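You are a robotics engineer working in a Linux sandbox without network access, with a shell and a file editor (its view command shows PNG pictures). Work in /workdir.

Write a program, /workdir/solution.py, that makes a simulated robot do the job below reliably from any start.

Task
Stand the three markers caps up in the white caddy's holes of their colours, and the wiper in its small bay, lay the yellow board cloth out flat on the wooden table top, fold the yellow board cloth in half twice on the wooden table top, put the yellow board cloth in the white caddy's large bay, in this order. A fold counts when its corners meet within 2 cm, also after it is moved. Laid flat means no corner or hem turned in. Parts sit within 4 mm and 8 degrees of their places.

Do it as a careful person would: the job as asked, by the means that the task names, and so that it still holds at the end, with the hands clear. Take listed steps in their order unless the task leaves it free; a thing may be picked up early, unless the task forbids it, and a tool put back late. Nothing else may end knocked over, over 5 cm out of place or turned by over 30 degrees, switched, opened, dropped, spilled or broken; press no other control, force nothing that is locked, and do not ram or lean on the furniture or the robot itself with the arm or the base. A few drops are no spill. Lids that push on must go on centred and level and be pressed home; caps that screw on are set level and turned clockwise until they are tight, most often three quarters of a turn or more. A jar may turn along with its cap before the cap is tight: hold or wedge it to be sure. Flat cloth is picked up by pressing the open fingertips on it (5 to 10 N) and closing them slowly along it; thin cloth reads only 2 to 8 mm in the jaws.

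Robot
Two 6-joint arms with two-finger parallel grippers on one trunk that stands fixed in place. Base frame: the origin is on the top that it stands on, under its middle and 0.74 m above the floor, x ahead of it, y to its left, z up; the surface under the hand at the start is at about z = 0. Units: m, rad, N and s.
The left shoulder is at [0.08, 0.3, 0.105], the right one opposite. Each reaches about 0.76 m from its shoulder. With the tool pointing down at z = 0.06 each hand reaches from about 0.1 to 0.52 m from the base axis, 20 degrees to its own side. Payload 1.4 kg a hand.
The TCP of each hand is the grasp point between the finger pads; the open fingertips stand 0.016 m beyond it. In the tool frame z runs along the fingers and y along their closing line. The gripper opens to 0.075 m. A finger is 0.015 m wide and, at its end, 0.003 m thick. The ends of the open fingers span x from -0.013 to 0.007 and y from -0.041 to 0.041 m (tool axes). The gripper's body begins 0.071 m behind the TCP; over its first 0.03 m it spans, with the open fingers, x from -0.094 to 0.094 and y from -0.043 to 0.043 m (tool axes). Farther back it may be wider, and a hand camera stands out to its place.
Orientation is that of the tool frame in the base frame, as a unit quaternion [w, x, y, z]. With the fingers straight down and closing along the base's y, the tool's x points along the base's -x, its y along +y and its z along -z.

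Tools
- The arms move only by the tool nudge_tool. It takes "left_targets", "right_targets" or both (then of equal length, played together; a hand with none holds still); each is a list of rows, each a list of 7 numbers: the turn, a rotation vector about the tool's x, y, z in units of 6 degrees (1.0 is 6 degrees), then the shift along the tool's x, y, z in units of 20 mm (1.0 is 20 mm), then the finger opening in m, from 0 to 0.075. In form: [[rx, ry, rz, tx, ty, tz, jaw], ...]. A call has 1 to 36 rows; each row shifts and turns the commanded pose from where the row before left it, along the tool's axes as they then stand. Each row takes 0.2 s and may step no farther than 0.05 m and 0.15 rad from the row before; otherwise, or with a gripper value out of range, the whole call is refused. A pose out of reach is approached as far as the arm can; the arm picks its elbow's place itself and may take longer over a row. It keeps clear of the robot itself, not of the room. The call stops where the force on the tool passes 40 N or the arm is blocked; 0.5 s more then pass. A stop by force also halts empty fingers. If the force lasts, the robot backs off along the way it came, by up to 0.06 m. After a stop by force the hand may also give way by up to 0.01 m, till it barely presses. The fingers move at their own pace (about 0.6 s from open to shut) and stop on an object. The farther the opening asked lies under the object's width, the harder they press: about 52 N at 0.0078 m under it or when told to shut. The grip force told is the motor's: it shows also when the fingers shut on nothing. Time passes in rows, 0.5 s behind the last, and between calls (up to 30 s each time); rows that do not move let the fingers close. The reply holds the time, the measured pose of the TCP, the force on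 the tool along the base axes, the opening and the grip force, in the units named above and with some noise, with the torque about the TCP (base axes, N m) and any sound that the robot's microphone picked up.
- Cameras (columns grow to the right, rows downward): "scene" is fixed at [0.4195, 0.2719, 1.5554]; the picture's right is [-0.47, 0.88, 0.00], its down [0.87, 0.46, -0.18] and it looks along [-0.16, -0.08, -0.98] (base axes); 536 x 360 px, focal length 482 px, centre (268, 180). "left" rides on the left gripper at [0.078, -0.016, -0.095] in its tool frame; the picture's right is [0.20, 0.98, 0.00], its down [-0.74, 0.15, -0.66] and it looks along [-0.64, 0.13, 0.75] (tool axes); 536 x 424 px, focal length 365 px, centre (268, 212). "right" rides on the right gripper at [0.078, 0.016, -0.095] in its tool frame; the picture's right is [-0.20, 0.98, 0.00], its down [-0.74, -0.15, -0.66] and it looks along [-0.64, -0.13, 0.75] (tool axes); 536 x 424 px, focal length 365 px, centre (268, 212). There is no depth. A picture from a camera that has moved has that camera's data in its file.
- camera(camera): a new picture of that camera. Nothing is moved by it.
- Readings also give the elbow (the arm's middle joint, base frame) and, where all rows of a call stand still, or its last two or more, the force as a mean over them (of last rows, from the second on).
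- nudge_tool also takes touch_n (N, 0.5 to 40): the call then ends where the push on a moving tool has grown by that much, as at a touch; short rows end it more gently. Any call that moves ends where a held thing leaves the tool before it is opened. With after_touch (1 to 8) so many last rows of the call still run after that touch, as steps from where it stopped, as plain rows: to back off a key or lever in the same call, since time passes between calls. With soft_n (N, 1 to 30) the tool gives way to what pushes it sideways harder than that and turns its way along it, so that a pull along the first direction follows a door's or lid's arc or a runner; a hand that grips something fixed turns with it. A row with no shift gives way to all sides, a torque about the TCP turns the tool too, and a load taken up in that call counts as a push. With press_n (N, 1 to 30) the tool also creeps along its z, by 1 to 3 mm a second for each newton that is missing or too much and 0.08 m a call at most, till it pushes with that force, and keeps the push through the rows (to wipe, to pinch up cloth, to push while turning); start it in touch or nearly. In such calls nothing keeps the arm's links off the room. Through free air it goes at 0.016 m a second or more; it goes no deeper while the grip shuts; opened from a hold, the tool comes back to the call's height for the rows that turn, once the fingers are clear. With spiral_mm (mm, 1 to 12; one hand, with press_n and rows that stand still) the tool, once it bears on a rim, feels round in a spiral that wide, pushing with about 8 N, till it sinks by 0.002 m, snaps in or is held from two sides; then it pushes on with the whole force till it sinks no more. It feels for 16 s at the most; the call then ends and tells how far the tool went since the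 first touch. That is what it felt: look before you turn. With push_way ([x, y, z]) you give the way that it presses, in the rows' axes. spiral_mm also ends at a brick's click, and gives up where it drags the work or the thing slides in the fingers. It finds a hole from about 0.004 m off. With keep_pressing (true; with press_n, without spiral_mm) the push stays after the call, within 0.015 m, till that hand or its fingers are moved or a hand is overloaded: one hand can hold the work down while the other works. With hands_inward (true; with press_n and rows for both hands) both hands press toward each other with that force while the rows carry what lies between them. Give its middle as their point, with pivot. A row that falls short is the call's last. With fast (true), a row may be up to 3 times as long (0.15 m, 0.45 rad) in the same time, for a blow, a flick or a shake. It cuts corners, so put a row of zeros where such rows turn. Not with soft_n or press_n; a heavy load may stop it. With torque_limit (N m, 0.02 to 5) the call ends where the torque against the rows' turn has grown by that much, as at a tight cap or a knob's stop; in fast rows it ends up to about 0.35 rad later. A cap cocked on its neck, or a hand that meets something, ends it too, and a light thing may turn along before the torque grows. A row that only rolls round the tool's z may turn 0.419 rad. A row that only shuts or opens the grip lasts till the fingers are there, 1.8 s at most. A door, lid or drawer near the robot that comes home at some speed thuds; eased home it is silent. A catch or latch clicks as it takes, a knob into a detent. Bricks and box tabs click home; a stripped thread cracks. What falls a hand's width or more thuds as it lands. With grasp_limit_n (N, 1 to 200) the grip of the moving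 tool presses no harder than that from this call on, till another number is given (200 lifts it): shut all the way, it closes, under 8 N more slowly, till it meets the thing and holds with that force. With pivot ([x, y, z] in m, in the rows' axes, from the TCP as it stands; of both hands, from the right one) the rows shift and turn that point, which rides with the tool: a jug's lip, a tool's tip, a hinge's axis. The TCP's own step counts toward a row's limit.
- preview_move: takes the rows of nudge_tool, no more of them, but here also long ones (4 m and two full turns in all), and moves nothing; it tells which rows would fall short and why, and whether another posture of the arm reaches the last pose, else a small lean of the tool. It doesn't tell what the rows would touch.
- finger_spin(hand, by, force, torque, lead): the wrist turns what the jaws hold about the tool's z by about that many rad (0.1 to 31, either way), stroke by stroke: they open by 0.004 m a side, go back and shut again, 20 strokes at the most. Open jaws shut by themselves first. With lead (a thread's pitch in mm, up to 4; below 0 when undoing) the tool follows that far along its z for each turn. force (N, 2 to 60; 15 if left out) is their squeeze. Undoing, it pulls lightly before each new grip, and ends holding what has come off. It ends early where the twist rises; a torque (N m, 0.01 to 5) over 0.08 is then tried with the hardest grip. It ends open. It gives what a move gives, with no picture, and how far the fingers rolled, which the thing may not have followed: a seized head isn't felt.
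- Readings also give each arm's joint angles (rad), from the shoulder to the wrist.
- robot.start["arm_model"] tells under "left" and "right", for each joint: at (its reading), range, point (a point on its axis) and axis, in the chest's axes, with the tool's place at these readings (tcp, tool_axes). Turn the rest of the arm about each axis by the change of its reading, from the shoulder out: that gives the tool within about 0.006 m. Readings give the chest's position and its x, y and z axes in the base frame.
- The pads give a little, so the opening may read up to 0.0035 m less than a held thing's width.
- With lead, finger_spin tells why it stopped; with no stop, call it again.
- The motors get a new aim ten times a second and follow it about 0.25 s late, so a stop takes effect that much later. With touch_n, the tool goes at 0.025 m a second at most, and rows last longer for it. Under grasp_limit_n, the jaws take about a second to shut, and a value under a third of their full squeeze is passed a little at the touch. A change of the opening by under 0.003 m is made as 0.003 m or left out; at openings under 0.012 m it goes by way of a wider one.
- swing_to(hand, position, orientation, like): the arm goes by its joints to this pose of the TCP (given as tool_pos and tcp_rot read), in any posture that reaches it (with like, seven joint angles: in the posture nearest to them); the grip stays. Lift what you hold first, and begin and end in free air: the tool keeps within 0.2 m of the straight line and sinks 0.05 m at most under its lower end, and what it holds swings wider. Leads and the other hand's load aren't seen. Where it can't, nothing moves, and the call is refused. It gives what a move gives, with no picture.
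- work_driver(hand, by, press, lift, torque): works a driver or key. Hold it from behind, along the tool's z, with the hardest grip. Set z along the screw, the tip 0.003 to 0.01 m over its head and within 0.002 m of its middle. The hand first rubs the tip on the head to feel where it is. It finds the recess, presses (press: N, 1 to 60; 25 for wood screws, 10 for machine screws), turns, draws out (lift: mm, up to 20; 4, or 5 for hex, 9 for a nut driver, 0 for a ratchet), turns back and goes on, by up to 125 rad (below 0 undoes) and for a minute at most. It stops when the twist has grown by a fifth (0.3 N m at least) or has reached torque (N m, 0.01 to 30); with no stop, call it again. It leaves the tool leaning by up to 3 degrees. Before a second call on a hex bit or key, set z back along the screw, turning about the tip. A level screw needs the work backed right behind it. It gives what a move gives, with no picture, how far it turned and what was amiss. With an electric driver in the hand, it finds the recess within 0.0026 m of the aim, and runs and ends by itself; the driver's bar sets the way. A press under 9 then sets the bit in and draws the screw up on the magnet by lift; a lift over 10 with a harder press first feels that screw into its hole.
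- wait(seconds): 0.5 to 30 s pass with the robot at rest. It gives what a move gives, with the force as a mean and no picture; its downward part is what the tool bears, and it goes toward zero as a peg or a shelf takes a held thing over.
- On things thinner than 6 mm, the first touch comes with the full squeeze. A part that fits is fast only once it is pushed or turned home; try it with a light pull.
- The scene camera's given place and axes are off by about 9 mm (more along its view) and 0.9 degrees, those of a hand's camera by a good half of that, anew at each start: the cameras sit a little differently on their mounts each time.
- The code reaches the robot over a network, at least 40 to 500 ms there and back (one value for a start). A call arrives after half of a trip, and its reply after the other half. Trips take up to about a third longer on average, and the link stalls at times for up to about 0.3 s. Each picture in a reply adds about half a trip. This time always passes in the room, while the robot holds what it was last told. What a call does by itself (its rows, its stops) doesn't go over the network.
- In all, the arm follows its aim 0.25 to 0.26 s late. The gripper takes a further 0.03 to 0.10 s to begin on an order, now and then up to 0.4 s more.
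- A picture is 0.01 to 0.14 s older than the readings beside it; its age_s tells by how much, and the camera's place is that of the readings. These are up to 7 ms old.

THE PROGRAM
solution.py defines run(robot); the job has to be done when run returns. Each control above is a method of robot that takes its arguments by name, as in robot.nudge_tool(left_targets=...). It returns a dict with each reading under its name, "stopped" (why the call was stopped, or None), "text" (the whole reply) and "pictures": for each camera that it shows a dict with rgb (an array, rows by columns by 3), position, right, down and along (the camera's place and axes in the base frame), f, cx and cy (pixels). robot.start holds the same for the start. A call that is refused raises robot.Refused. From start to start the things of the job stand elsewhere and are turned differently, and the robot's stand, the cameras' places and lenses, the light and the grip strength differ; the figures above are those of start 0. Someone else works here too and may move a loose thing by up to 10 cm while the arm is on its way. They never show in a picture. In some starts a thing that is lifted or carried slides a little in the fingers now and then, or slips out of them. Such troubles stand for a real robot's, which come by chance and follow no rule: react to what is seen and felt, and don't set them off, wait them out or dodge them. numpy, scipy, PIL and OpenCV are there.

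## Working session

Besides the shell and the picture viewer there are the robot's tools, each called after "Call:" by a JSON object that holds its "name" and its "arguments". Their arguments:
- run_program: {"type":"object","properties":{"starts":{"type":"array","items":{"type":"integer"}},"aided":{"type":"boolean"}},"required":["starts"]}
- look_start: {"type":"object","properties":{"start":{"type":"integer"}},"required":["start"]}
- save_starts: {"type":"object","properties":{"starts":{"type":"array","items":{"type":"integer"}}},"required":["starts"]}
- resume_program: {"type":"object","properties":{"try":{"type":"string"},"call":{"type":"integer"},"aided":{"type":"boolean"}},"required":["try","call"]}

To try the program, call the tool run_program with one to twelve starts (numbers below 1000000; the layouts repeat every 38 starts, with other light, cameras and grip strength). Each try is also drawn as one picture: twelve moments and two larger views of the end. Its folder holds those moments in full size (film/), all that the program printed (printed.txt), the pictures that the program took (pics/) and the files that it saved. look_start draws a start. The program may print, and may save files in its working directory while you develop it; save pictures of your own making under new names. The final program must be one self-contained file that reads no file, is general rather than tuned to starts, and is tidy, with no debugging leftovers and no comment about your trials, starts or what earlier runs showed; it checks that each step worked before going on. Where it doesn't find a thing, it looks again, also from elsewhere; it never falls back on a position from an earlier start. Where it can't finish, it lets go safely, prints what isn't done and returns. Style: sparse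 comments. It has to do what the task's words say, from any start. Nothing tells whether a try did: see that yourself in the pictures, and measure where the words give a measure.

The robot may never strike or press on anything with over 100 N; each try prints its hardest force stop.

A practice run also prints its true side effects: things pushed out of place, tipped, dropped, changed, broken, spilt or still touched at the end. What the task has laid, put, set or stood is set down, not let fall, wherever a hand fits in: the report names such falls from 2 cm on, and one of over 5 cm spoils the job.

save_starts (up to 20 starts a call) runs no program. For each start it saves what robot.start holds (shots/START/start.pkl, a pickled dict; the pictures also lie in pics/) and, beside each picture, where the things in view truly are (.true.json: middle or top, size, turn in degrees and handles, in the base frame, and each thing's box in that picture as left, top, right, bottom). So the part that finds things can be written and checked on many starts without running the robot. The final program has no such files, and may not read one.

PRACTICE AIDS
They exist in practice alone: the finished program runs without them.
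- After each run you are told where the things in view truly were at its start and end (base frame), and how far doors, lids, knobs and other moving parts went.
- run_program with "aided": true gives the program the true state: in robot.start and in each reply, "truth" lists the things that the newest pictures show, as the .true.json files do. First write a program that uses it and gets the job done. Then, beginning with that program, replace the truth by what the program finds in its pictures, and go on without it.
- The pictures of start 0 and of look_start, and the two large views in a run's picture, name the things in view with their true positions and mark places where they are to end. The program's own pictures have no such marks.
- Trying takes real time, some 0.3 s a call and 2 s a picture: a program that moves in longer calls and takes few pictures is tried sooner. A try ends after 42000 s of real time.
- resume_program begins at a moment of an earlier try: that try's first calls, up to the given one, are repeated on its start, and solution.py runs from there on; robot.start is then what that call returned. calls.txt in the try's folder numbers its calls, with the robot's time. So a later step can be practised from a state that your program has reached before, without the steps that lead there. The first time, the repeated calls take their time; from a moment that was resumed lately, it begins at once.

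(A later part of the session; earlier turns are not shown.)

```bash
cd /workdir && cat dev/src/a_base.py dev/src/b_motion.py
```

```text
"""Tidies markers, a wiper and a board cloth into a caddy with a two-armed robot."""
from itertools import chain, product

import cv2
import numpy as np
from scipy import ndimage
from scipy.optimize import least_squares
from scipy.spatial.transform import Rotation

UP = np.array([0.0, 0.0, 1.0])
DOWN = np.diag([-1.0, 1.0, -1.0])
JOINTS = [0, 1, 3, 4, 5, 6]
JAW_OPEN = 0.075
TIP = 0.016
rad = np.radians


class Failed(Exception):
    """A step could not be done."""


def rot(vector):
    return cv2.Rodrigues(np.array(vector, float))[0]


def rotvec(matrix):
    return Rotation.from_matrix(matrix).as_rotvec()


def nearest_rotation(matrix):
    u, _, v = np.linalg.svd(matrix)
    return u @ v


def unit(vector):
    return np.asarray(vector, float) / (np.linalg.norm(vector) + 1e-12)


def distance(a, b):
    return float(np.linalg.norm(np.subtract(a, b)))


def wrap(angle, period=2 * np.pi):
    return (angle + period / 2) % period - period / 2


def bearing(vector):
    return float(np.arctan2(vector[1], vector[0]))


def heading(angle):
    return np.array([np.cos(angle), np.sin(angle), 0.0])


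def at_height(point, z):
    return np.array([point[0], point[1], z], float)


def frame(position, axes):
    pose = np.eye(4)
    pose[:3, :3], pose[:3, 3] = axes, position
    return pose


def flat_frame(x, y, yaw, z=0.0):
    return frame([x, y, z], rot(yaw * UP))


def twist(vector):
    return frame(vector[3:6], rot(vector[:3]))


def inverse(pose):
    return frame(-pose[:3, :3].T @ pose[:3, 3], pose[:3, :3].T)


def apply(pose, points):
    return np.asarray(points, float) @ pose[:3, :3].T + pose[:3, 3]


def shifted(pose, shift):
    return frame(pose[:3, 3] + shift, pose[:3, :3])


def blend(a, b, share):
    turn = rotvec(a[:3, :3].T @ b[:3, :3])
    return frame(a[:3, 3] + share * (b[:3, 3] - a[:3, 3]), a[:3, :3] @ rot(share * turn))


def pointing(position, yaw, lean=0.0):
    """Tool pose with the fingers down, leaning forward along yaw; the jaws close across yaw."""
    return frame(position, rot(yaw * UP) @ rot([0, -lean, 0]) @ DOWN)


class Camera:
    def __init__(self, pose, picture):
        self.pose, self.f = pose, picture["f"]
        self.centre = np.array([picture["cx"], picture["cy"]]) - 0.5
        self.position = pose[:3, 3]

    def project(self, points):
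        local = (np.asarray(points, float) - self.position) @ self.pose[:3, :3]
        return local[..., :2] / np.maximum(local[..., 2:], 1e-3) * self.f + self.centre

    def on_plane(self, pixels, z):
        flat = (np.asarray(pixels, float) - self.centre) / self.f
        rays = np.concatenate([flat, np.ones_like(flat[..., :1])], -1) @ self.pose[:3, :3].T
        return self.position + rays * (z - self.position[2]) / np.minimum(rays[..., 2:], -1e-3)


def given_pose(picture):
    axes = np.array([picture["right"], picture["down"], picture["along"]]).T
    return frame(picture["position"], nearest_rotation(axes))


class Arm:
    """Kinematics of one arm. Its joint offsets and camera mount are calibrated while it works."""

    def __init__(self, side, start):
        model, chest = start["arm_model"][side], np.array(start["chest position"])
        self.side = side
        self.at = np.array(model["at"])[JOINTS]
        self.limits = np.array(model["range"])[JOINTS]
        self.points = np.array(model["point"])[JOINTS] + chest
        self.axes = np.array([unit(a) for a in np.array(model["axis"])[JOINTS]])
        self.home = frame(model["tcp"] + chest, nearest_rotation(np.array(model["tool_axes"]).T))
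        self.base = at_height(self.points[0], 0.0)
        self.offsets = np.zeros(6)
        self.jaw = start[side + "_width"]
        self.load = np.zeros((0, 3))
        self.read(start)
        self.given_mount = inverse(self.read_pose) @ given_pose(start["pictures"][side])
        self.mount = self.given_mount

    def read(self, reply):
        w, x, y, z = reply[self.side + "_tcp_rot"]
        self.read_pose = frame(reply[self.side + "_tool_pos"], Rotation.from_quat([x, y, z, w]).as_matrix())
        self.joints = np.array(reply[self.side + "_joint angles"])[JOINTS]
        self.width = reply[self.side + "_width"]
        self.force = np.array(reply.get(self.side + "_mean force", reply[self.side + "_wrist_force"]))

    def links(self, joints):
        pose, points, axes = np.eye(4), [], []
        for point, axis, angle in zip(self.points, self.axes, joints - self.at):
            points.append(apply(pose, point))
            axes.append(pose[:3, :3] @ axis)
            turn = rot(axis * angle)
            pose = pose @ frame(point - turn @ point, turn)
        return pose @ self.home, np.array(points), np.array(axes)

    def forward(self, joints):
        return self.links(joints)[0]

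    def correction(self, joints, offsets=None):
        offsets = self.offsets if offsets is None else offsets
        return self.forward(joints + offsets) @ inverse(self.forward(joints))

    @property
    def pose(self):
        return self.correction(self.joints) @ self.read_pose

    @property
    def position(self):
        return self.pose[:3, 3]

    def solve(self, goal, seed=None, margin=0.02):
        """Joint readings that put the true tool at the goal, or None."""
        if seed is None:
            toward = bearing(goal[:3, 3] - self.base) * self.axes[0, 2]
            seed = [toward, 0.5, 1.4, 1.2, 1.57, 0.0]
        joints = np.array(seed, float)
        for _ in range(40):
            pose, points, axes = self.links(joints + self.offsets)
            error = np.r_[goal[:3, 3] - pose[:3, 3], 0.3 * rotvec(goal[:3, :3] @ pose[:3, :3].T)]
            if np.linalg.norm(error) < 1e-4:
                return joints
            jacobian = np.c_[np.cross(axes, pose[:3, 3] - points), 0.3 * axes].T
            step = np.linalg.solve(jacobian.T @ jacobian + 2e-5 * np.eye(6), jacobian.T @ error)
            step *= min(1.0, 0.5 / np.abs(step).max())
            joints = np.clip(joints + step, self.limits[:, 0] + margin, self.limits[:, 1] - margin)
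        return None

    def within_reach(self, goal, seed=None, margin=0.05):
        """The goal, leaning away from the arm's base (or back) by as little as it takes to reach it."""
        across = np.cross(unit(at_height(goal[:3, 3], 0.0) - self.base), UP)
        for lean in rad([0, 4, 8, 12, 16, 20, -8, 25, 30, -16, 36, 42, 50, 60, 70]):
            pose = frame(goal[:3, 3], rot(across * lean) @ goal[:3, :3])
            if self.solve(pose, seed, margin) is not None:
                return pose
        raise Failed(f"the {self.side} hand cannot reach {np.round(goal[:3, 3], 2)}")

    def trace(self, poses, joints):
        """Joint readings along straight lines through the poses."""
        route, count = [], 4 if len(poses) < 5 else 1
        for a, b in zip(poses, poses[1:]):
            for k in range(count):
                joints = self.solve(blend(a, b, (k + 1) / count), joints, margin=-0.03)
                if joints is None:
                    raise Failed(f"the {self.side} hand cannot reach {np.round(b[:3, 3], 2)}")
                route.append(joints)
        return route


CLUTTER_TOP = 0.095
HAND_POINTS = np.array([(x, y * side, z) for side in (-1, 1) for x, y, z in (
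    (0, 0.04, TIP), (-0.094, 0.043, -0.071), (0.1, 0.043, -0.071), (0.11, 0.03, -0.11), (-0.04, 0.04, -0.18))])


class Body:
    """Moves the arms through true poses and keeps their readings."""

    def __init__(self, robot):
        self.robot = robot
        self.left, self.right = Arm("left", robot.start), Arm("right", robot.start)
        self.reply = robot.start
        self.posts = []

    def call(self, tool, **arguments):
        reply = getattr(self.robot, tool)(**arguments)
        if "clock" in reply:
            self.reply = reply
            self.left.read(reply)
            self.right.read(reply)
        return reply

    def play(self, paths, **options):
        """Runs paths of read poses, one row a pose. Returns why it stopped early, or None."""
        rows = {}
        for arm, path in paths.items():
            steps = [inverse(a) @ b for a, b in zip([arm.read_pose] + path, path)]
            rows[arm.side + "_targets"] = [
                [*map(float, rotvec(s[:3, :3]) / rad(6)), *map(float, s[:3, 3] / 0.02), float(arm.jaw)] for s in steps]
        for first in range(0, len(next(iter(rows.values()))), 36):
            stopped = self.call("nudge_tool", **{k: v[first:first + 36] for k, v in rows.items()}, **options)["stopped"]
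            if stopped:
                return stopped
        return None

    def follow(self, routes, speed, spin=0.66, **options):
        """Runs equally long lists of joint readings together, in rows that start and end softly."""
        curves = {arm: [arm.read_pose] + [arm.forward(joints) for joints in route] for arm, route in routes.items()}
        cost = np.max([[max(distance(a[:3, 3], b[:3, 3]) / speed, np.linalg.norm(rotvec(a[:3, :3].T @ b[:3, :3])) / spin, 1e-6)
                        for a, b in zip(curve, curve[1:])] for curve in curves.values()], 0)
        times = np.r_[0, np.cumsum(cost)]
        count = int(np.ceil(times[-1] / 0.2))
        weights = np.ones(count + 1 if count > 1 else 1)
        weights[[0, -1]] = 0.5
        marks = np.interp(np.cumsum(weights) / weights.sum() * times[-1], times, np.arange(len(times)))
        indices = np.minimum(marks.astype(int), len(cost) - 1)
        return self.play({arm: [blend(curve[i], curve[i + 1], m - i) for i, m in zip(indices, marks)]
                          for arm, curve in curves.items()}, **options)

    def glide(self, routes, speed=0.15, **options):
        """Straight lines through the true poses of each arm's route."""
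        return self.follow({arm: arm.trace([arm.pose] + route, arm.joints) for arm, route in routes.items()}, speed, **options)

    def go(self, arm, *route, speed=0.15, **options):
        return self.glide({arm: list(route)}, speed, **options)

    def miss(self, arm, goal):
        """How far, seen from above, the load or else the TCP is from where the goal would have it."""
        points = arm.load if len(arm.load) else np.zeros((1, 3))
        return np.linalg.norm((apply(arm.pose, points) - apply(goal, points))[:, :2], axis=1).max()

    def settle(self, arm, goal, tolerance=0.001, tries=4):
        """Friction holds each joint back, but by the same amount whenever it comes from the same side."""
        route = arm.trace([arm.pose, goal, shifted(goal, -0.01 * UP)], arm.joints)
        joints, side = route[3], np.sign(route[-1] - route[3])
        if np.abs(joints - arm.joints).max() > 0.06:
            self.follow({arm: route[:3] + [joints - 0.02 * side]}, 0.1)
        for _ in range(tries):
            self.play({arm: [arm.forward(joints - back * side) for back in (0.018, 0.018, 0.011, 0.005, 0)]})
            if self.miss(arm, goal) < tolerance and abs(arm.position[2] - goal[2, 3]) < 0.003:
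                break

    def grip(self, jaws, rows=1, **options):
        for arm, jaw in jaws.items():
            arm.jaw = jaw
        return self.play({arm: [arm.read_pose] * rows for arm in jaws}, **options)

    def headroom(self, arm, joints):
        """How far the hand and its load are above whatever may stand on the table."""
        points = apply(arm.forward(joints + arm.offsets), np.r_[HAND_POINTS, arm.load])
        tops = np.full(len(points), CLUTTER_TOP)
        for post in self.posts:
            tops = np.maximum(tops, post[2] + np.minimum(0.02, 0.18 - 4 * np.linalg.norm(points[:, :2] - post[:2], axis=1)))
        return float((points[:, 2] - tops).min())

    def rise(self, arm, joints):
        """Joint readings on the way straight up from these ones until the hand is clear."""
        route, start = [joints], arm.forward(joints + arm.offsets)
        for height in np.arange(0.015, 0.2, 0.015):
            if self.headroom(arm, route[-1]) > 0:
                break
            pose = arm.within_reach(shifted(start, UP * height), route[-1], margin=0.0)
            route.append(arm.solve(pose, route[-1], margin=0.0))
        return route

    def passage(self, arm, goal):
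        """Joint readings that lead up, over everything and down to the goal's joint readings."""
        up, down = self.rise(arm, arm.joints), self.rise(arm, goal)[::-1]
        shares = np.linspace(0, 1, 17)[1:-1, None]
        for hump in np.arange(0, 0.8, 0.05):
            over = up[-1] + shares * (down[0] - up[-1]) - hump * np.sin(np.pi * shares) * np.eye(6)[1]
            if min(self.headroom(arm, joints) for joints in over) > -0.003:
                break
        return up[1:] + list(over) + down

    def travel(self, goals, speed=0.22):
        """Takes each arm to a pose or to joint readings, from free air to free air."""
        routes = {}
        for arm, goal in goals.items():
            joints = goal if np.ndim(goal) == 1 else arm.solve(goal)
            if joints is None:
                raise Failed(f"the {arm.side} hand cannot reach {np.round(goal[:3, 3], 2)}")
            routes[arm] = self.passage(arm, joints)
        longest = max(map(len, routes.values()))
        stopped = self.follow({arm: route + route[-1:] * (longest - len(route)) for arm, route in routes.items()}, speed)
        if stopped:
            raise Failed(f"an arm was stopped on its way: {stopped}")
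```

```bash
cd /workdir && cat dev/src/c_vision.py dev/src/f_bench.py dev/dbg.py dev/exp_c1.py dev/exp_parts.py dev/build.sh
```

```text
WOOD = np.array([0.17, 0.0, -0.31])
COLOURS = ("red", "green", "blue")
FINGERTIP = np.array([0.0055, 0.0016, 0.0165])
FINGER_FACES = (
    [(0.006, 0, 0.017), (0.006, 0.0035, 0.017), (0.006, 0.0075, -0.01), (0.005, 0.026, -0.047), (0.008, 0.027, -0.085),
     (0.008, 0, -0.085)],
    [(0.006, 0, 0.017), (-0.006, 0, 0.015), (-0.0215, 0, -0.002), (-0.043, 0, -0.038), (-0.045, 0, -0.07),
     (0.008, 0, -0.085)])


def sample(image, pixels, outside=0.0):
    flat = np.ascontiguousarray(pixels, np.float32).reshape(-1, pixels.shape[-2], 2)
    values = cv2.remap(image, flat, None, cv2.INTER_LINEAR, borderValue=(outside,) * 4)
    return values.reshape(pixels.shape[:-1] + image.shape[2:])


def finger_points(points, width, sign):
    return (np.array(points, float) + [0, width / 2, 0]) * [1, sign, 1]


class View:
    """A picture, the pose that it was taken from, and its colours relative to white."""

    def __init__(self, picture, arm=None, cast=None):
        self.picture, self.arm = picture, arm
        self.grey = cv2.GaussianBlur(picture["rgb"].astype(np.float32), (0, 0), 0.6)
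        self.log = np.log(self.grey + 4) - np.float32(0 if cast is None else cast)
        self.clear = np.ones(self.grey.shape[:2], np.float32)
        self.measured = given_pose(picture) if arm is None else None
        if arm is not None:
            self.joints, self.width = arm.joints, arm.width
            self.read_pose = given_pose(picture) @ inverse(arm.given_mount)
            self.mask_fingers()

    def mask_fingers(self):
        fingers = np.zeros(self.clear.shape, np.uint8)
        for sign in (-1, 1):
            for face in FINGER_FACES:
                outline = self.tool_camera.project(finger_points(face, self.width, sign))
                cv2.fillPoly(fingers, [np.round(outline).astype(np.int32)], 1)
        fingers[int(self.tool_camera.project([0.022, 0.0, -0.071])[1]):] = 1
        self.clear = np.float32(1 - cv2.dilate(fingers, np.ones((7, 7), np.uint8)))

    @property
    def tool_camera(self):
        return Camera(self.arm.mount, self.picture)

    @property
    def camera(self):
        if self.measured is not None:
            return Camera(self.measured, self.picture)
        return Camera(self.arm.correction(self.joints) @ self.read_pose @ self.arm.mount, self.picture)

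    def likeness(self, colour):
        """From 0 to 1 for each pixel; 0.5 is the colour's border."""
        a, b = self.log[..., 0] - self.log[..., 1], self.log[..., 2] - self.log[..., 1]
        margin = {
            "red": lambda: np.minimum(a + 0.7 * b, a - b) - 0.3,
            "green": lambda: -a - np.maximum(b, 0) * 1.5 - 0.22,
            "blue": lambda: b - np.maximum(a, 0) - 0.25,
            "orange": lambda: np.minimum(a - 0.37, -b - 0.25),
            "yellow": lambda: -b - 1.2 * np.maximum(np.abs(a - 0.14) - 0.08, 0) - 0.55,
            "wood": lambda: 0.17 - np.hypot(a - WOOD[0], b - WOOD[2]),
            "white": lambda: 0.16 - np.hypot(a, b),
        }[colour]()
        return np.float32(np.clip(0.5 + 2.5 * margin, 0, 1))

    def blobs(self, colour, z, smallest, largest):
        """Outlines, on the plane at height z, of the patches of a colour with an area in this range."""
        mask = np.uint8(self.likeness(colour) * self.clear > 0.5)
        mask = cv2.morphologyEx(mask, cv2.MORPH_CLOSE, np.ones((3, 3), np.uint8))
        camera, found = self.camera, []
        for contour in cv2.findContours(mask, cv2.RETR_EXTERNAL, cv2.CHAIN_APPROX_NONE)[0]:
            if len(contour) >= 6:
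                blob = Blob(contour[:, 0], camera, z)
                blob.cut = bool(sample(self.clear, blob.pixels[:, None] + [[2, 0], [-2, 0], [0, 2], [0, -2]]).min() < 0.5)
                if smallest < blob.area < largest:
                    found.append(blob)
        return found


def find_fingertip(brightness, expected):
    """The pixel of the dark finger's tip near the expected one, or None."""
    x, y = np.round(expected).astype(int)
    if y < 50 or not 50 < x < brightness.shape[1] - 50:
        return None
    window = cv2.resize(brightness[y - 50:y + 70, x - 50:x + 50], None, fx=4, fy=4)
    dark, light = np.percentile(window, 3), np.median(window[:60])
    labels = ndimage.label(window < 0.6 * dark + 0.4 * light)[0]
    if light < 1.6 * dark or not labels[-1].any():
        return None
    rows, columns = np.nonzero(labels == np.bincount(labels[-1])[1:].argmax() + 1)
    top = columns[rows < rows.min() + 12]
    if rows.min() < 8 or np.ptp(top) > 56 or np.ptp(columns[rows < rows.min() + 60]) > 110:
        return None
    return np.array([(top.mean() + 0.5) / 4 + x - 50.5, rows.min() / 4 + y - 50.5])


class Blob:
    def __init__(self, pixels, camera, z):
        self.pixels, self.cut = pixels, False
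        self.outline = camera.on_plane(pixels, z)
        moments = cv2.moments(np.float32(self.outline[:, :2] * 1000))
        total = max(moments["m00"], 1e-6)
        self.area = total * 1e-6
        self.centre = np.array([moments["m10"] / total / 1000, moments["m01"] / total / 1000, z])
        self.axis = 0.5 * np.arctan2(2 * moments["mu11"], moments["mu20"] - moments["mu02"])


class Plan:
    """A grid on the table, for top views."""

    def __init__(self, x_range, y_range, step):
        self.step, self.origin = step, np.array([x_range[0], y_range[0]])
        self.x, self.y = np.meshgrid(np.arange(*x_range, step), np.arange(*y_range, step))

    def draw(self, view, image, z=0.0, outside=0.0):
        return sample(image, view.camera.project(np.stack([self.x, self.y, np.full_like(self.x, z)], -1)), outside)

    def to_table(self, cells):
        return np.asarray(cells, float) * self.step + self.origin

    def to_cells(self, points):
        return (np.asarray(points, float)[..., :2] - self.origin) / self.step


def colour_cast(views):
    """What light and camera add to the log colours, taken from the table's wood."""
    plan = Plan((0.1, 0.45), (-0.1, 0.55), 0.005)
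    logs = np.concatenate([plan.draw(v, np.log(v.grey + 4))[plan.draw(v, v.clear) > 0.99] for v in views])
    chroma = logs - logs[:, 1:2]
    typical = np.median(chroma, 0)
    for _ in range(5):
        typical = np.median(chroma[np.linalg.norm(chroma - typical, axis=1) < 0.15], 0)
    return typical - WOOD


def match_edges(view, image, camera, points, tangents, reach):
    """For each model point in sight, the strongest edge within reach pixels along its normal."""
    pixels = camera.project(points)
    along = camera.project(points + 1e-3 * tangents) - pixels
    along /= np.linalg.norm(along, axis=1, keepdims=True) + 1e-9
    normals = along[:, ::-1] * [-1, 1]
    steps = np.arange(-reach - 1, reach + 1.01, 0.5)
    lines = pixels[:, None] + normals[:, None] * steps[None, :, None]
    profiles = sum(sample(image, lines + k * along[:, None]) for k in (-2, 0, 2)).reshape(*lines.shape[:2], -1) / 3
    slope = np.linalg.norm(profiles[:, 2:] - profiles[:, :-2], axis=2)
    left, middle, right = slope[:, :-2], slope[:, 1:-1], slope[:, 2:]
    steps = steps[2:-2]
    usable = sample(view.clear, lines) > 0.99
    score = middle * np.exp(-0.5 * (steps / reach) ** 2) * (middle >= left) * (middle > right)
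    score *= usable[:, :-4] & usable[:, 4:]
    best = np.arange(len(points)), score.argmax(1)
    offset = steps[best[1]] + 0.25 * (left - right)[best] / np.minimum((left - 2 * middle + right)[best], -1e-6)
    in_sight = usable[:, len(steps) // 2 + 2]
    good = in_sight & (score[best] > 0.035)
    return good, pixels + normals * offset[:, None], normals, int(in_sight.sum())


class Fit:
    """A thing's pose fitted to edges in pictures. spread is how far its six freedoms (turns, then shifts,
    in the axes of pivot) may be from the guess; model(eye) gives the edges that are seen from eye."""

    def __init__(self, sights, model, guess, spread, stages, pivot=None):
        pivot = guess if pivot is None else pivot
        spread, rest = np.array(spread, float), inverse(pivot) @ guess
        state = np.zeros(6)
        self.pose, self.share, self.count, self.covariance = guess, 0.0, 0, np.diag(spread ** 2)
        for colour, reach in stages:
            matches, total = [], 0
            for view, camera in sights:
                points, tangents = model(apply(inverse(self.pose), camera.position))
                image = view.log if colour is None else view.likeness(colour)
                good, pixels, normals, seen = match_edges(view, image, camera, apply(self.pose, points),
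                                                          tangents @ self.pose[:3, :3].T, reach)
                matches.append((camera, points[good], pixels[good], normals[good]))
                total += seen
            if sum(len(m[1]) for m in matches) < 10:
                self.share, self.count = 0.0, 0
                return

            def misses(x):
                pose = pivot @ twist(x * spread) @ rest
                return np.concatenate([((c.project(apply(pose, p)) - u) * n).sum(1) for c, p, u, n in matches])

            scale = reach / 4
            for _ in range(5):
                miss = misses(state)
                weight = 1 / (1 + (miss / scale) ** 2) / (2 * scale) ** 2
                jacobian = np.array([misses(state + 1e-3 * e) - miss for e in np.eye(6)]).T / 1e-3
                normal = jacobian.T * weight @ jacobian + np.eye(6)
                state = state - np.linalg.solve(normal, jacobian.T * weight @ miss + state)
            self.pose = pivot @ twist(state * spread) @ rest
            self.count = int((np.abs(misses(state)) < 0.9).sum())
            self.share = self.count / max(total, 1)
            self.covariance = np.linalg.inv(normal) * np.outer(spread, spread)


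def segments(pairs, spacing):
    points, tangents = [], []
    for a, b in np.array(pairs, float):
        count = max(2, int(distance(a, b) / spacing))
        points.append(a + (b - a) * (np.arange(count)[:, None] + 1) / (count + 1))
        tangents.append(np.tile(unit(b - a), (count, 1)))
    return np.concatenate(points), np.concatenate(tangents)


def arc(centre, radius, first, second, angles):
    cos, sin = np.cos(angles)[:, None], np.sin(angles)[:, None]
    return centre + radius * (cos * first + sin * second), cos * second - sin * first


def joined(parts):
    return tuple(np.concatenate(column) for column in zip(*parts))


# Joint readings from which each hand's camera sees the caddy; the first joint counts from the caddy's bearing.
CADDY_POSTURES = {
    "left": [[0.73, -0.28, 2.33, 0.67, 2.73, -1.47], [0.47, 0.12, 1.74, 1.36, 2.15, -0.2], [-0.19, 0.3, 1.36, 1.33, 1.48, -1.36],
             [-0.17, 0.5, 1.17, 1.39, 1.71, 0.68], [-0.88, 0.28, 1.67, 1.16, 0.63, 0.23], [-0.83, -0.28, 1.95, 0.83, 1.03, 1.76]],
    "right": [[-0.06, 0.61, 0.97, 0.6, 2.06, -1.83], [-0.27, 0.55, 1.16, 0.51, 1.42, -1.84], [-0.25, 0.5, 1.45, -0.07, 1.54, -1.91],
              [-0.34, 0.85, 1.15, -0.04, 0.47, 1.53]]}
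PARK = {"left": rad(45), "right": rad(5)}


class Bench:
    """Finds the things on the table."""

    def __init__(self, robot):
        self.body = Body(robot)
        self.left, self.right = self.body.left, self.body.right
        self.casts, self.views = {}, []
        self.caddy, self.hole_colours = None, None

    def look(self, arm=None):
        name = "scene" if arm is None else arm.side
        picture = self.body.call("camera", camera=name)["pictures"][name]
        if name not in self.casts:
            self.casts[name] = colour_cast([View(picture, arm)])
        view = View(picture, arm, self.casts[name])
        self.views = [view] + self.views[:9]
        return view

    def look_over(self, arm, point, yaw=None):
        out = at_height(point, 0) - arm.base
        yaw = bearing(out) if yaw is None else yaw
        self.body.travel({arm: arm.within_reach(pointing(at_height(point, 0.125) - 0.04 * heading(yaw), yaw))})
        return self.look(arm)

    def sweep(self, arm, near=None):
        """Views of all the table that the arm reaches, from the fixed camera and from the hand."""
        side = np.sign(arm.base[1])
        places = [arm.base + reach * heading(side * rad(angle))
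                  for reach, angles in ((0.34, (-50, -15, 20, 55, 85)), (0.2, (70, 10, -50))) for angle in angles]
        if near is not None:
            places.sort(key=lambda place: distance(place, near))
        for place in places:
            yield self.look_over(arm, place)
            yield self.look()

    def search(self, name, spot, near=None):
        """What spot finds in the newest views or, failing that, in new ones."""
        for view in chain(list(self.views), self.sweep(self.left, near)):
            found = spot(view)
            if found is not None:
                return found
        raise Failed(f"the {name} was not found")

    def park(self, *arms):
        for arm in arms:
            arm.jaw = JAW_OPEN
        self.body.travel({arm: pointing(arm.base + 0.2 * heading(PARK[arm.side]) + 0.14 * UP, PARK[arm.side], 0.2) for arm in arms})

    def survey(self):
        """Finds the caddy and calibrates both arms on it."""
        for _ in range(3):
            self.park(self.right)
            self.views = []
            first = self.look_over(self.left, self.left.base + 0.3 * heading(rad(-35)))
            self.look()
            rough, self.hole_colours = self.search("caddy", rough_caddy)
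            calibration = Calibration([self.left, self.right], rough)
            views = self.circle_caddy(calibration, first)
            views += self.circle_caddy(calibration, self.look_over(self.right, self.right.base + 0.42 * heading(rad(65))))
            self.park(self.right)
            calibration.solve()
            calibration.sightings, calibration.rings = [], []
            for view in views:
                calibration.add_edges(view)
            if np.sum(calibration.solve() < 2.5) >= len(views) - 1:
                self.caddy = calibration.caddy
                return
        raise Failed("the caddy could not be measured")

    def circle_caddy(self, calibration, first):
        arm, views = first.arm, []
        calibration.add_fingers(first)
        calibration.solve()
        for posture in CADDY_POSTURES[arm.side]:
            self.body.travel({arm: posture + np.eye(6)[0] * bearing(calibration.caddy[:3, 3] - arm.base) * arm.axes[0, 2]})
            views.append(self.look(arm))
            calibration.add_fingers(views[-1])
            calibration.add_rings(views[-1], self.hole_colours)
            calibration.solve()
            calibration.add_edges(views[-1], search=len(views) < 3)
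        return views

    def caddy_in(self, view, share=0.7):
        """The caddy's pose as this view sees it, or None."""
        fit = fit_caddy(view, self.caddy)
        if fit.share < share:
            fit = fit_caddy(view, caddy_at_rings(view, self.caddy, self.hole_colours), search=True)
        if fit.share < share or fit.count < 60:
            return None
        if distance(fit.pose[:3, 3], self.caddy[:3, 3]) > 0.008:
            self.caddy = flat_frame(*fit.pose[:2, 3], bearing(fit.pose[:3, 0]))
        return fit.pose


import pickle, traceback, time
np.set_printoptions(linewidth=200, suppress=True, precision=4)
LOG = open('log.txt', 'w'); COUNT = dict(call=0, pic=0)
def log(*a): print(*a, file=LOG, flush=True)
_call = Body.call
def call(self, tool, **k):
    r = _call(self, tool, **k); COUNT['call'] += 1
    if tool == 'camera':
        COUNT['pic'] += 1; self.truth = r.get('truth'); log(COUNT['call'], 'camera', k['camera'])
    else:
        arms = [a for a in (self.left, self.right) if a.side + '_targets' in k]
        log(COUNT['call'], 't%.1f' % r['clock'], *[f"{a.side[0]}{len(k[a.side+'_targets'])} {(a.position*1000).round(1)} w{a.width*1000:.1f} f{a.force}" for a in arms], {n: v for n, v in k.items() if 'targets' not in n} or '', r['stopped'] or '', '|'.join(l for l in r['text'].splitlines() if 'sound' in l or 'short' in l))
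    return r
Body.call = call
_look = Bench.look
VIEWS = []
def look(self, arm=None):
    v = _look(self, arm); v.n = COUNT['call']; v.fits = []
    VIEWS.append(dict(n=v.n, picture=v.picture, side=arm and arm.side, reply={k: x for k, x in self.body.reply.items() if k != 'pictures'}, camera=v.camera.pose, mount=arm and arm.mount, offsets=arm and arm.offsets, truth=self.body.truth, fits=v.fits, cast=self.casts['scene' if arm is None else arm.side]))
    return v
Bench.look = look
QUIET = []
def quiet(f):
    def g(view, *a, **k):
        QUIET.append(1); r = f(view, *a, **k); QUIET.pop()
        if not QUIET: note(view, r)
        return r
    return g
def note(v, f):
    v.fits.append((f.model.__name__, f.camera.pose, f.pose, f.share))
    log('   fit', v.n, f.model.__name__, '%.2f' % f.share, f.count, (f.pose[:3, 3] * 1000).round(1), np.degrees(rotvec(f.pose[:3, :3])).round(1))
fit_caddy, held_marker = quiet(fit_caddy), quiet(held_marker)
_fit = Fit.__init__
def fit_init(self, sights, model, guess, spread, stages, pivot=None):
    _fit(self, sights, model, guess, spread, stages, pivot)
    v, c = sights[0]; self.model, self.camera = model, c
    if model is not ring_edges and hasattr(v, 'fits') and not QUIET:
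        note(v, self)
Fit.__init__ = fit_init
_solve = Calibration.solve
def cal_solve(self):
    m = _solve(self); log('   cal', m.round(1), np.degrees(self.arm.offsets).round(2), self.state[6:12].round(1), (self.caddy[:3, 3] * 1000).round(1), len(self.tips)); return m
Calibration.solve = cal_solve
_miss = Body.miss
def miss(self, arm, goal):
    m = _miss(self, arm, goal); log('   miss %.1f dz %.1f' % (m * 1000, (arm.position[2] - goal[2, 3]) * 1000)); return m
Body.miss = miss
def save_state(bench, name='state.pkl'):
    robot, views = bench.body.robot, bench.views
    bench.body.robot = None; bench.views = []
    pickle.dump(dict(call=COUNT['call'], casts=bench.casts, caddy=bench.caddy, colours=bench.hole_colours, posts=bench.body.posts, arms={a.side: vars(a) for a in (bench.left, bench.right)}), open(name, 'wb'))
    bench.body.robot, bench.views = robot, views
def guarded(f):
    def run(robot):
        try: f(robot)
        except Exception: print(traceback.format_exc()[-900:]); log(traceback.format_exc())
        pickle.dump(VIEWS, open('views.pkl', 'wb'))
    return run
def restore(robot, run, name='state.pkl'):
    S = pickle.load(open(f'/workdir/runs/{run}/{name}', 'rb')); now = robot.start
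    first = pickle.load(open(f'/workdir/runs/{run}/start.pkl', 'rb')); pickle.dump(first, open('start.pkl', 'wb'))
    class Old: start = first
    bench = Bench(Old); bench.body.robot = robot
    for a in (bench.left, bench.right): vars(a).update(S['arms'][a.side])
    bench.casts, bench.caddy, bench.hole_colours, bench.body.posts = S['casts'], S['caddy'], S['colours'], S['posts']
    bench.body.call('wait', seconds=0.5); COUNT['call'] = S['call']; COUNT['call'] += 1
    return bench
def restore3(robot):
    bench = restore(robot, '011_start3'); c = pickle.load(open('/workdir/dev/cal3.pkl', 'rb'))
    for a, (o, m) in zip((bench.left, bench.right), c): a.offsets, a.mount = o, m
    bench.caddy = c[2]; bench.body.posts = [at_height(p, 0.139) for p in apply(c[2], HOLES)]
    bench.casts['right'] = pickle.load(open('/workdir/runs/013_start3/views.pkl', 'rb'))[0]['cast']
    return bench
def T(bench, tag=''):
    t = [t for t in bench.body.truth or [] if 'cloth' in t['name']]
    log('  TRUTH', tag, t and [(np.array(t[0]['own_corners']) * 1000).astype(int).tolist(), t[0]['lies_open'], t[0]['top_z']])
def cloth_truth(bench):
    for t in bench.body.truth or []:
        if 'cloth' in t['name']: return t
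def T(bench, tag=''):
    bench.look(); t = cloth_truth(bench)
    log('  TRUTH', tag, t and {k: v for k, v in t.items() if k in ('own_corners', 'lies_open', 'top_z', 'centre')}); return t
@guarded
def run(robot):
    bench = restore(robot, '011_start3'); body = bench.body; L = bench.left
    L.jaw = 0.075
    bench.look_over(L, [0.2, 0.44, 0], rad(30))
    t = T(bench); print(t)
    for q in ([0.0,-0.28,2.33,0.67,2.73,-1.47],[0.6,-0.5,2.3,0.8,2.73,-1.2]):
        body.travel({L: np.array(q)}); bench.look(L)
    c = np.array(t['own_corners'][3]); mid = np.array(t['centre']); d = unit(at_height(c - mid, 0))
    yaw = wrap(bearing(d), np.pi); p = at_height(c - d * 0.02, 0)
    L.jaw = 0.04
    body.travel({L: pointing(p + UP * 0.06, yaw)}); bench.look(L)
    body.go(L, pointing(p + UP * 0.008, yaw), speed=0.04, touch_n=6); bench.look(L)
    L.jaw = 0.0
    body.grip({L: 0.0}, 8, press_n=6); bench.look(L)
    body.go(L, pointing(p + UP * 0.06, yaw)); bench.look(L); T(bench)
    for z, lean in ((0.2, 25), (0.3, 45), (0.42, 60)):
        body.go(L, pointing([0.33, 0.3, z], 0, rad(lean))); bench.look(L); T(bench)
    save_state(bench)
@guarded
def run(robot):
    pickle.dump(robot.start, open('start.pkl', 'wb'))
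    bench = Bench(robot); bench.survey(); save_state(bench, 'state0.pkl')
    parts = Parts(bench)
    for colour in bench.hole_colours[::-1]:
        log('==', colour); parts.stand_marker(colour)
    log('== wiper'); parts.stow_wiper()
    bench.look_over(bench.left, [0.3, 0.3, 0]); save_state(bench)
    print('done', COUNT, bench.body.reply['clock'])
#!/bin/bash
cd /workdir
cat dev/src/*.py > dev/lib.py
if [ -n "$1" ]; then cat dev/lib.py "${@/#/dev/}" > solution.py; else cp dev/lib.py solution.py; fi
python3 -m py_compile solution.py
```

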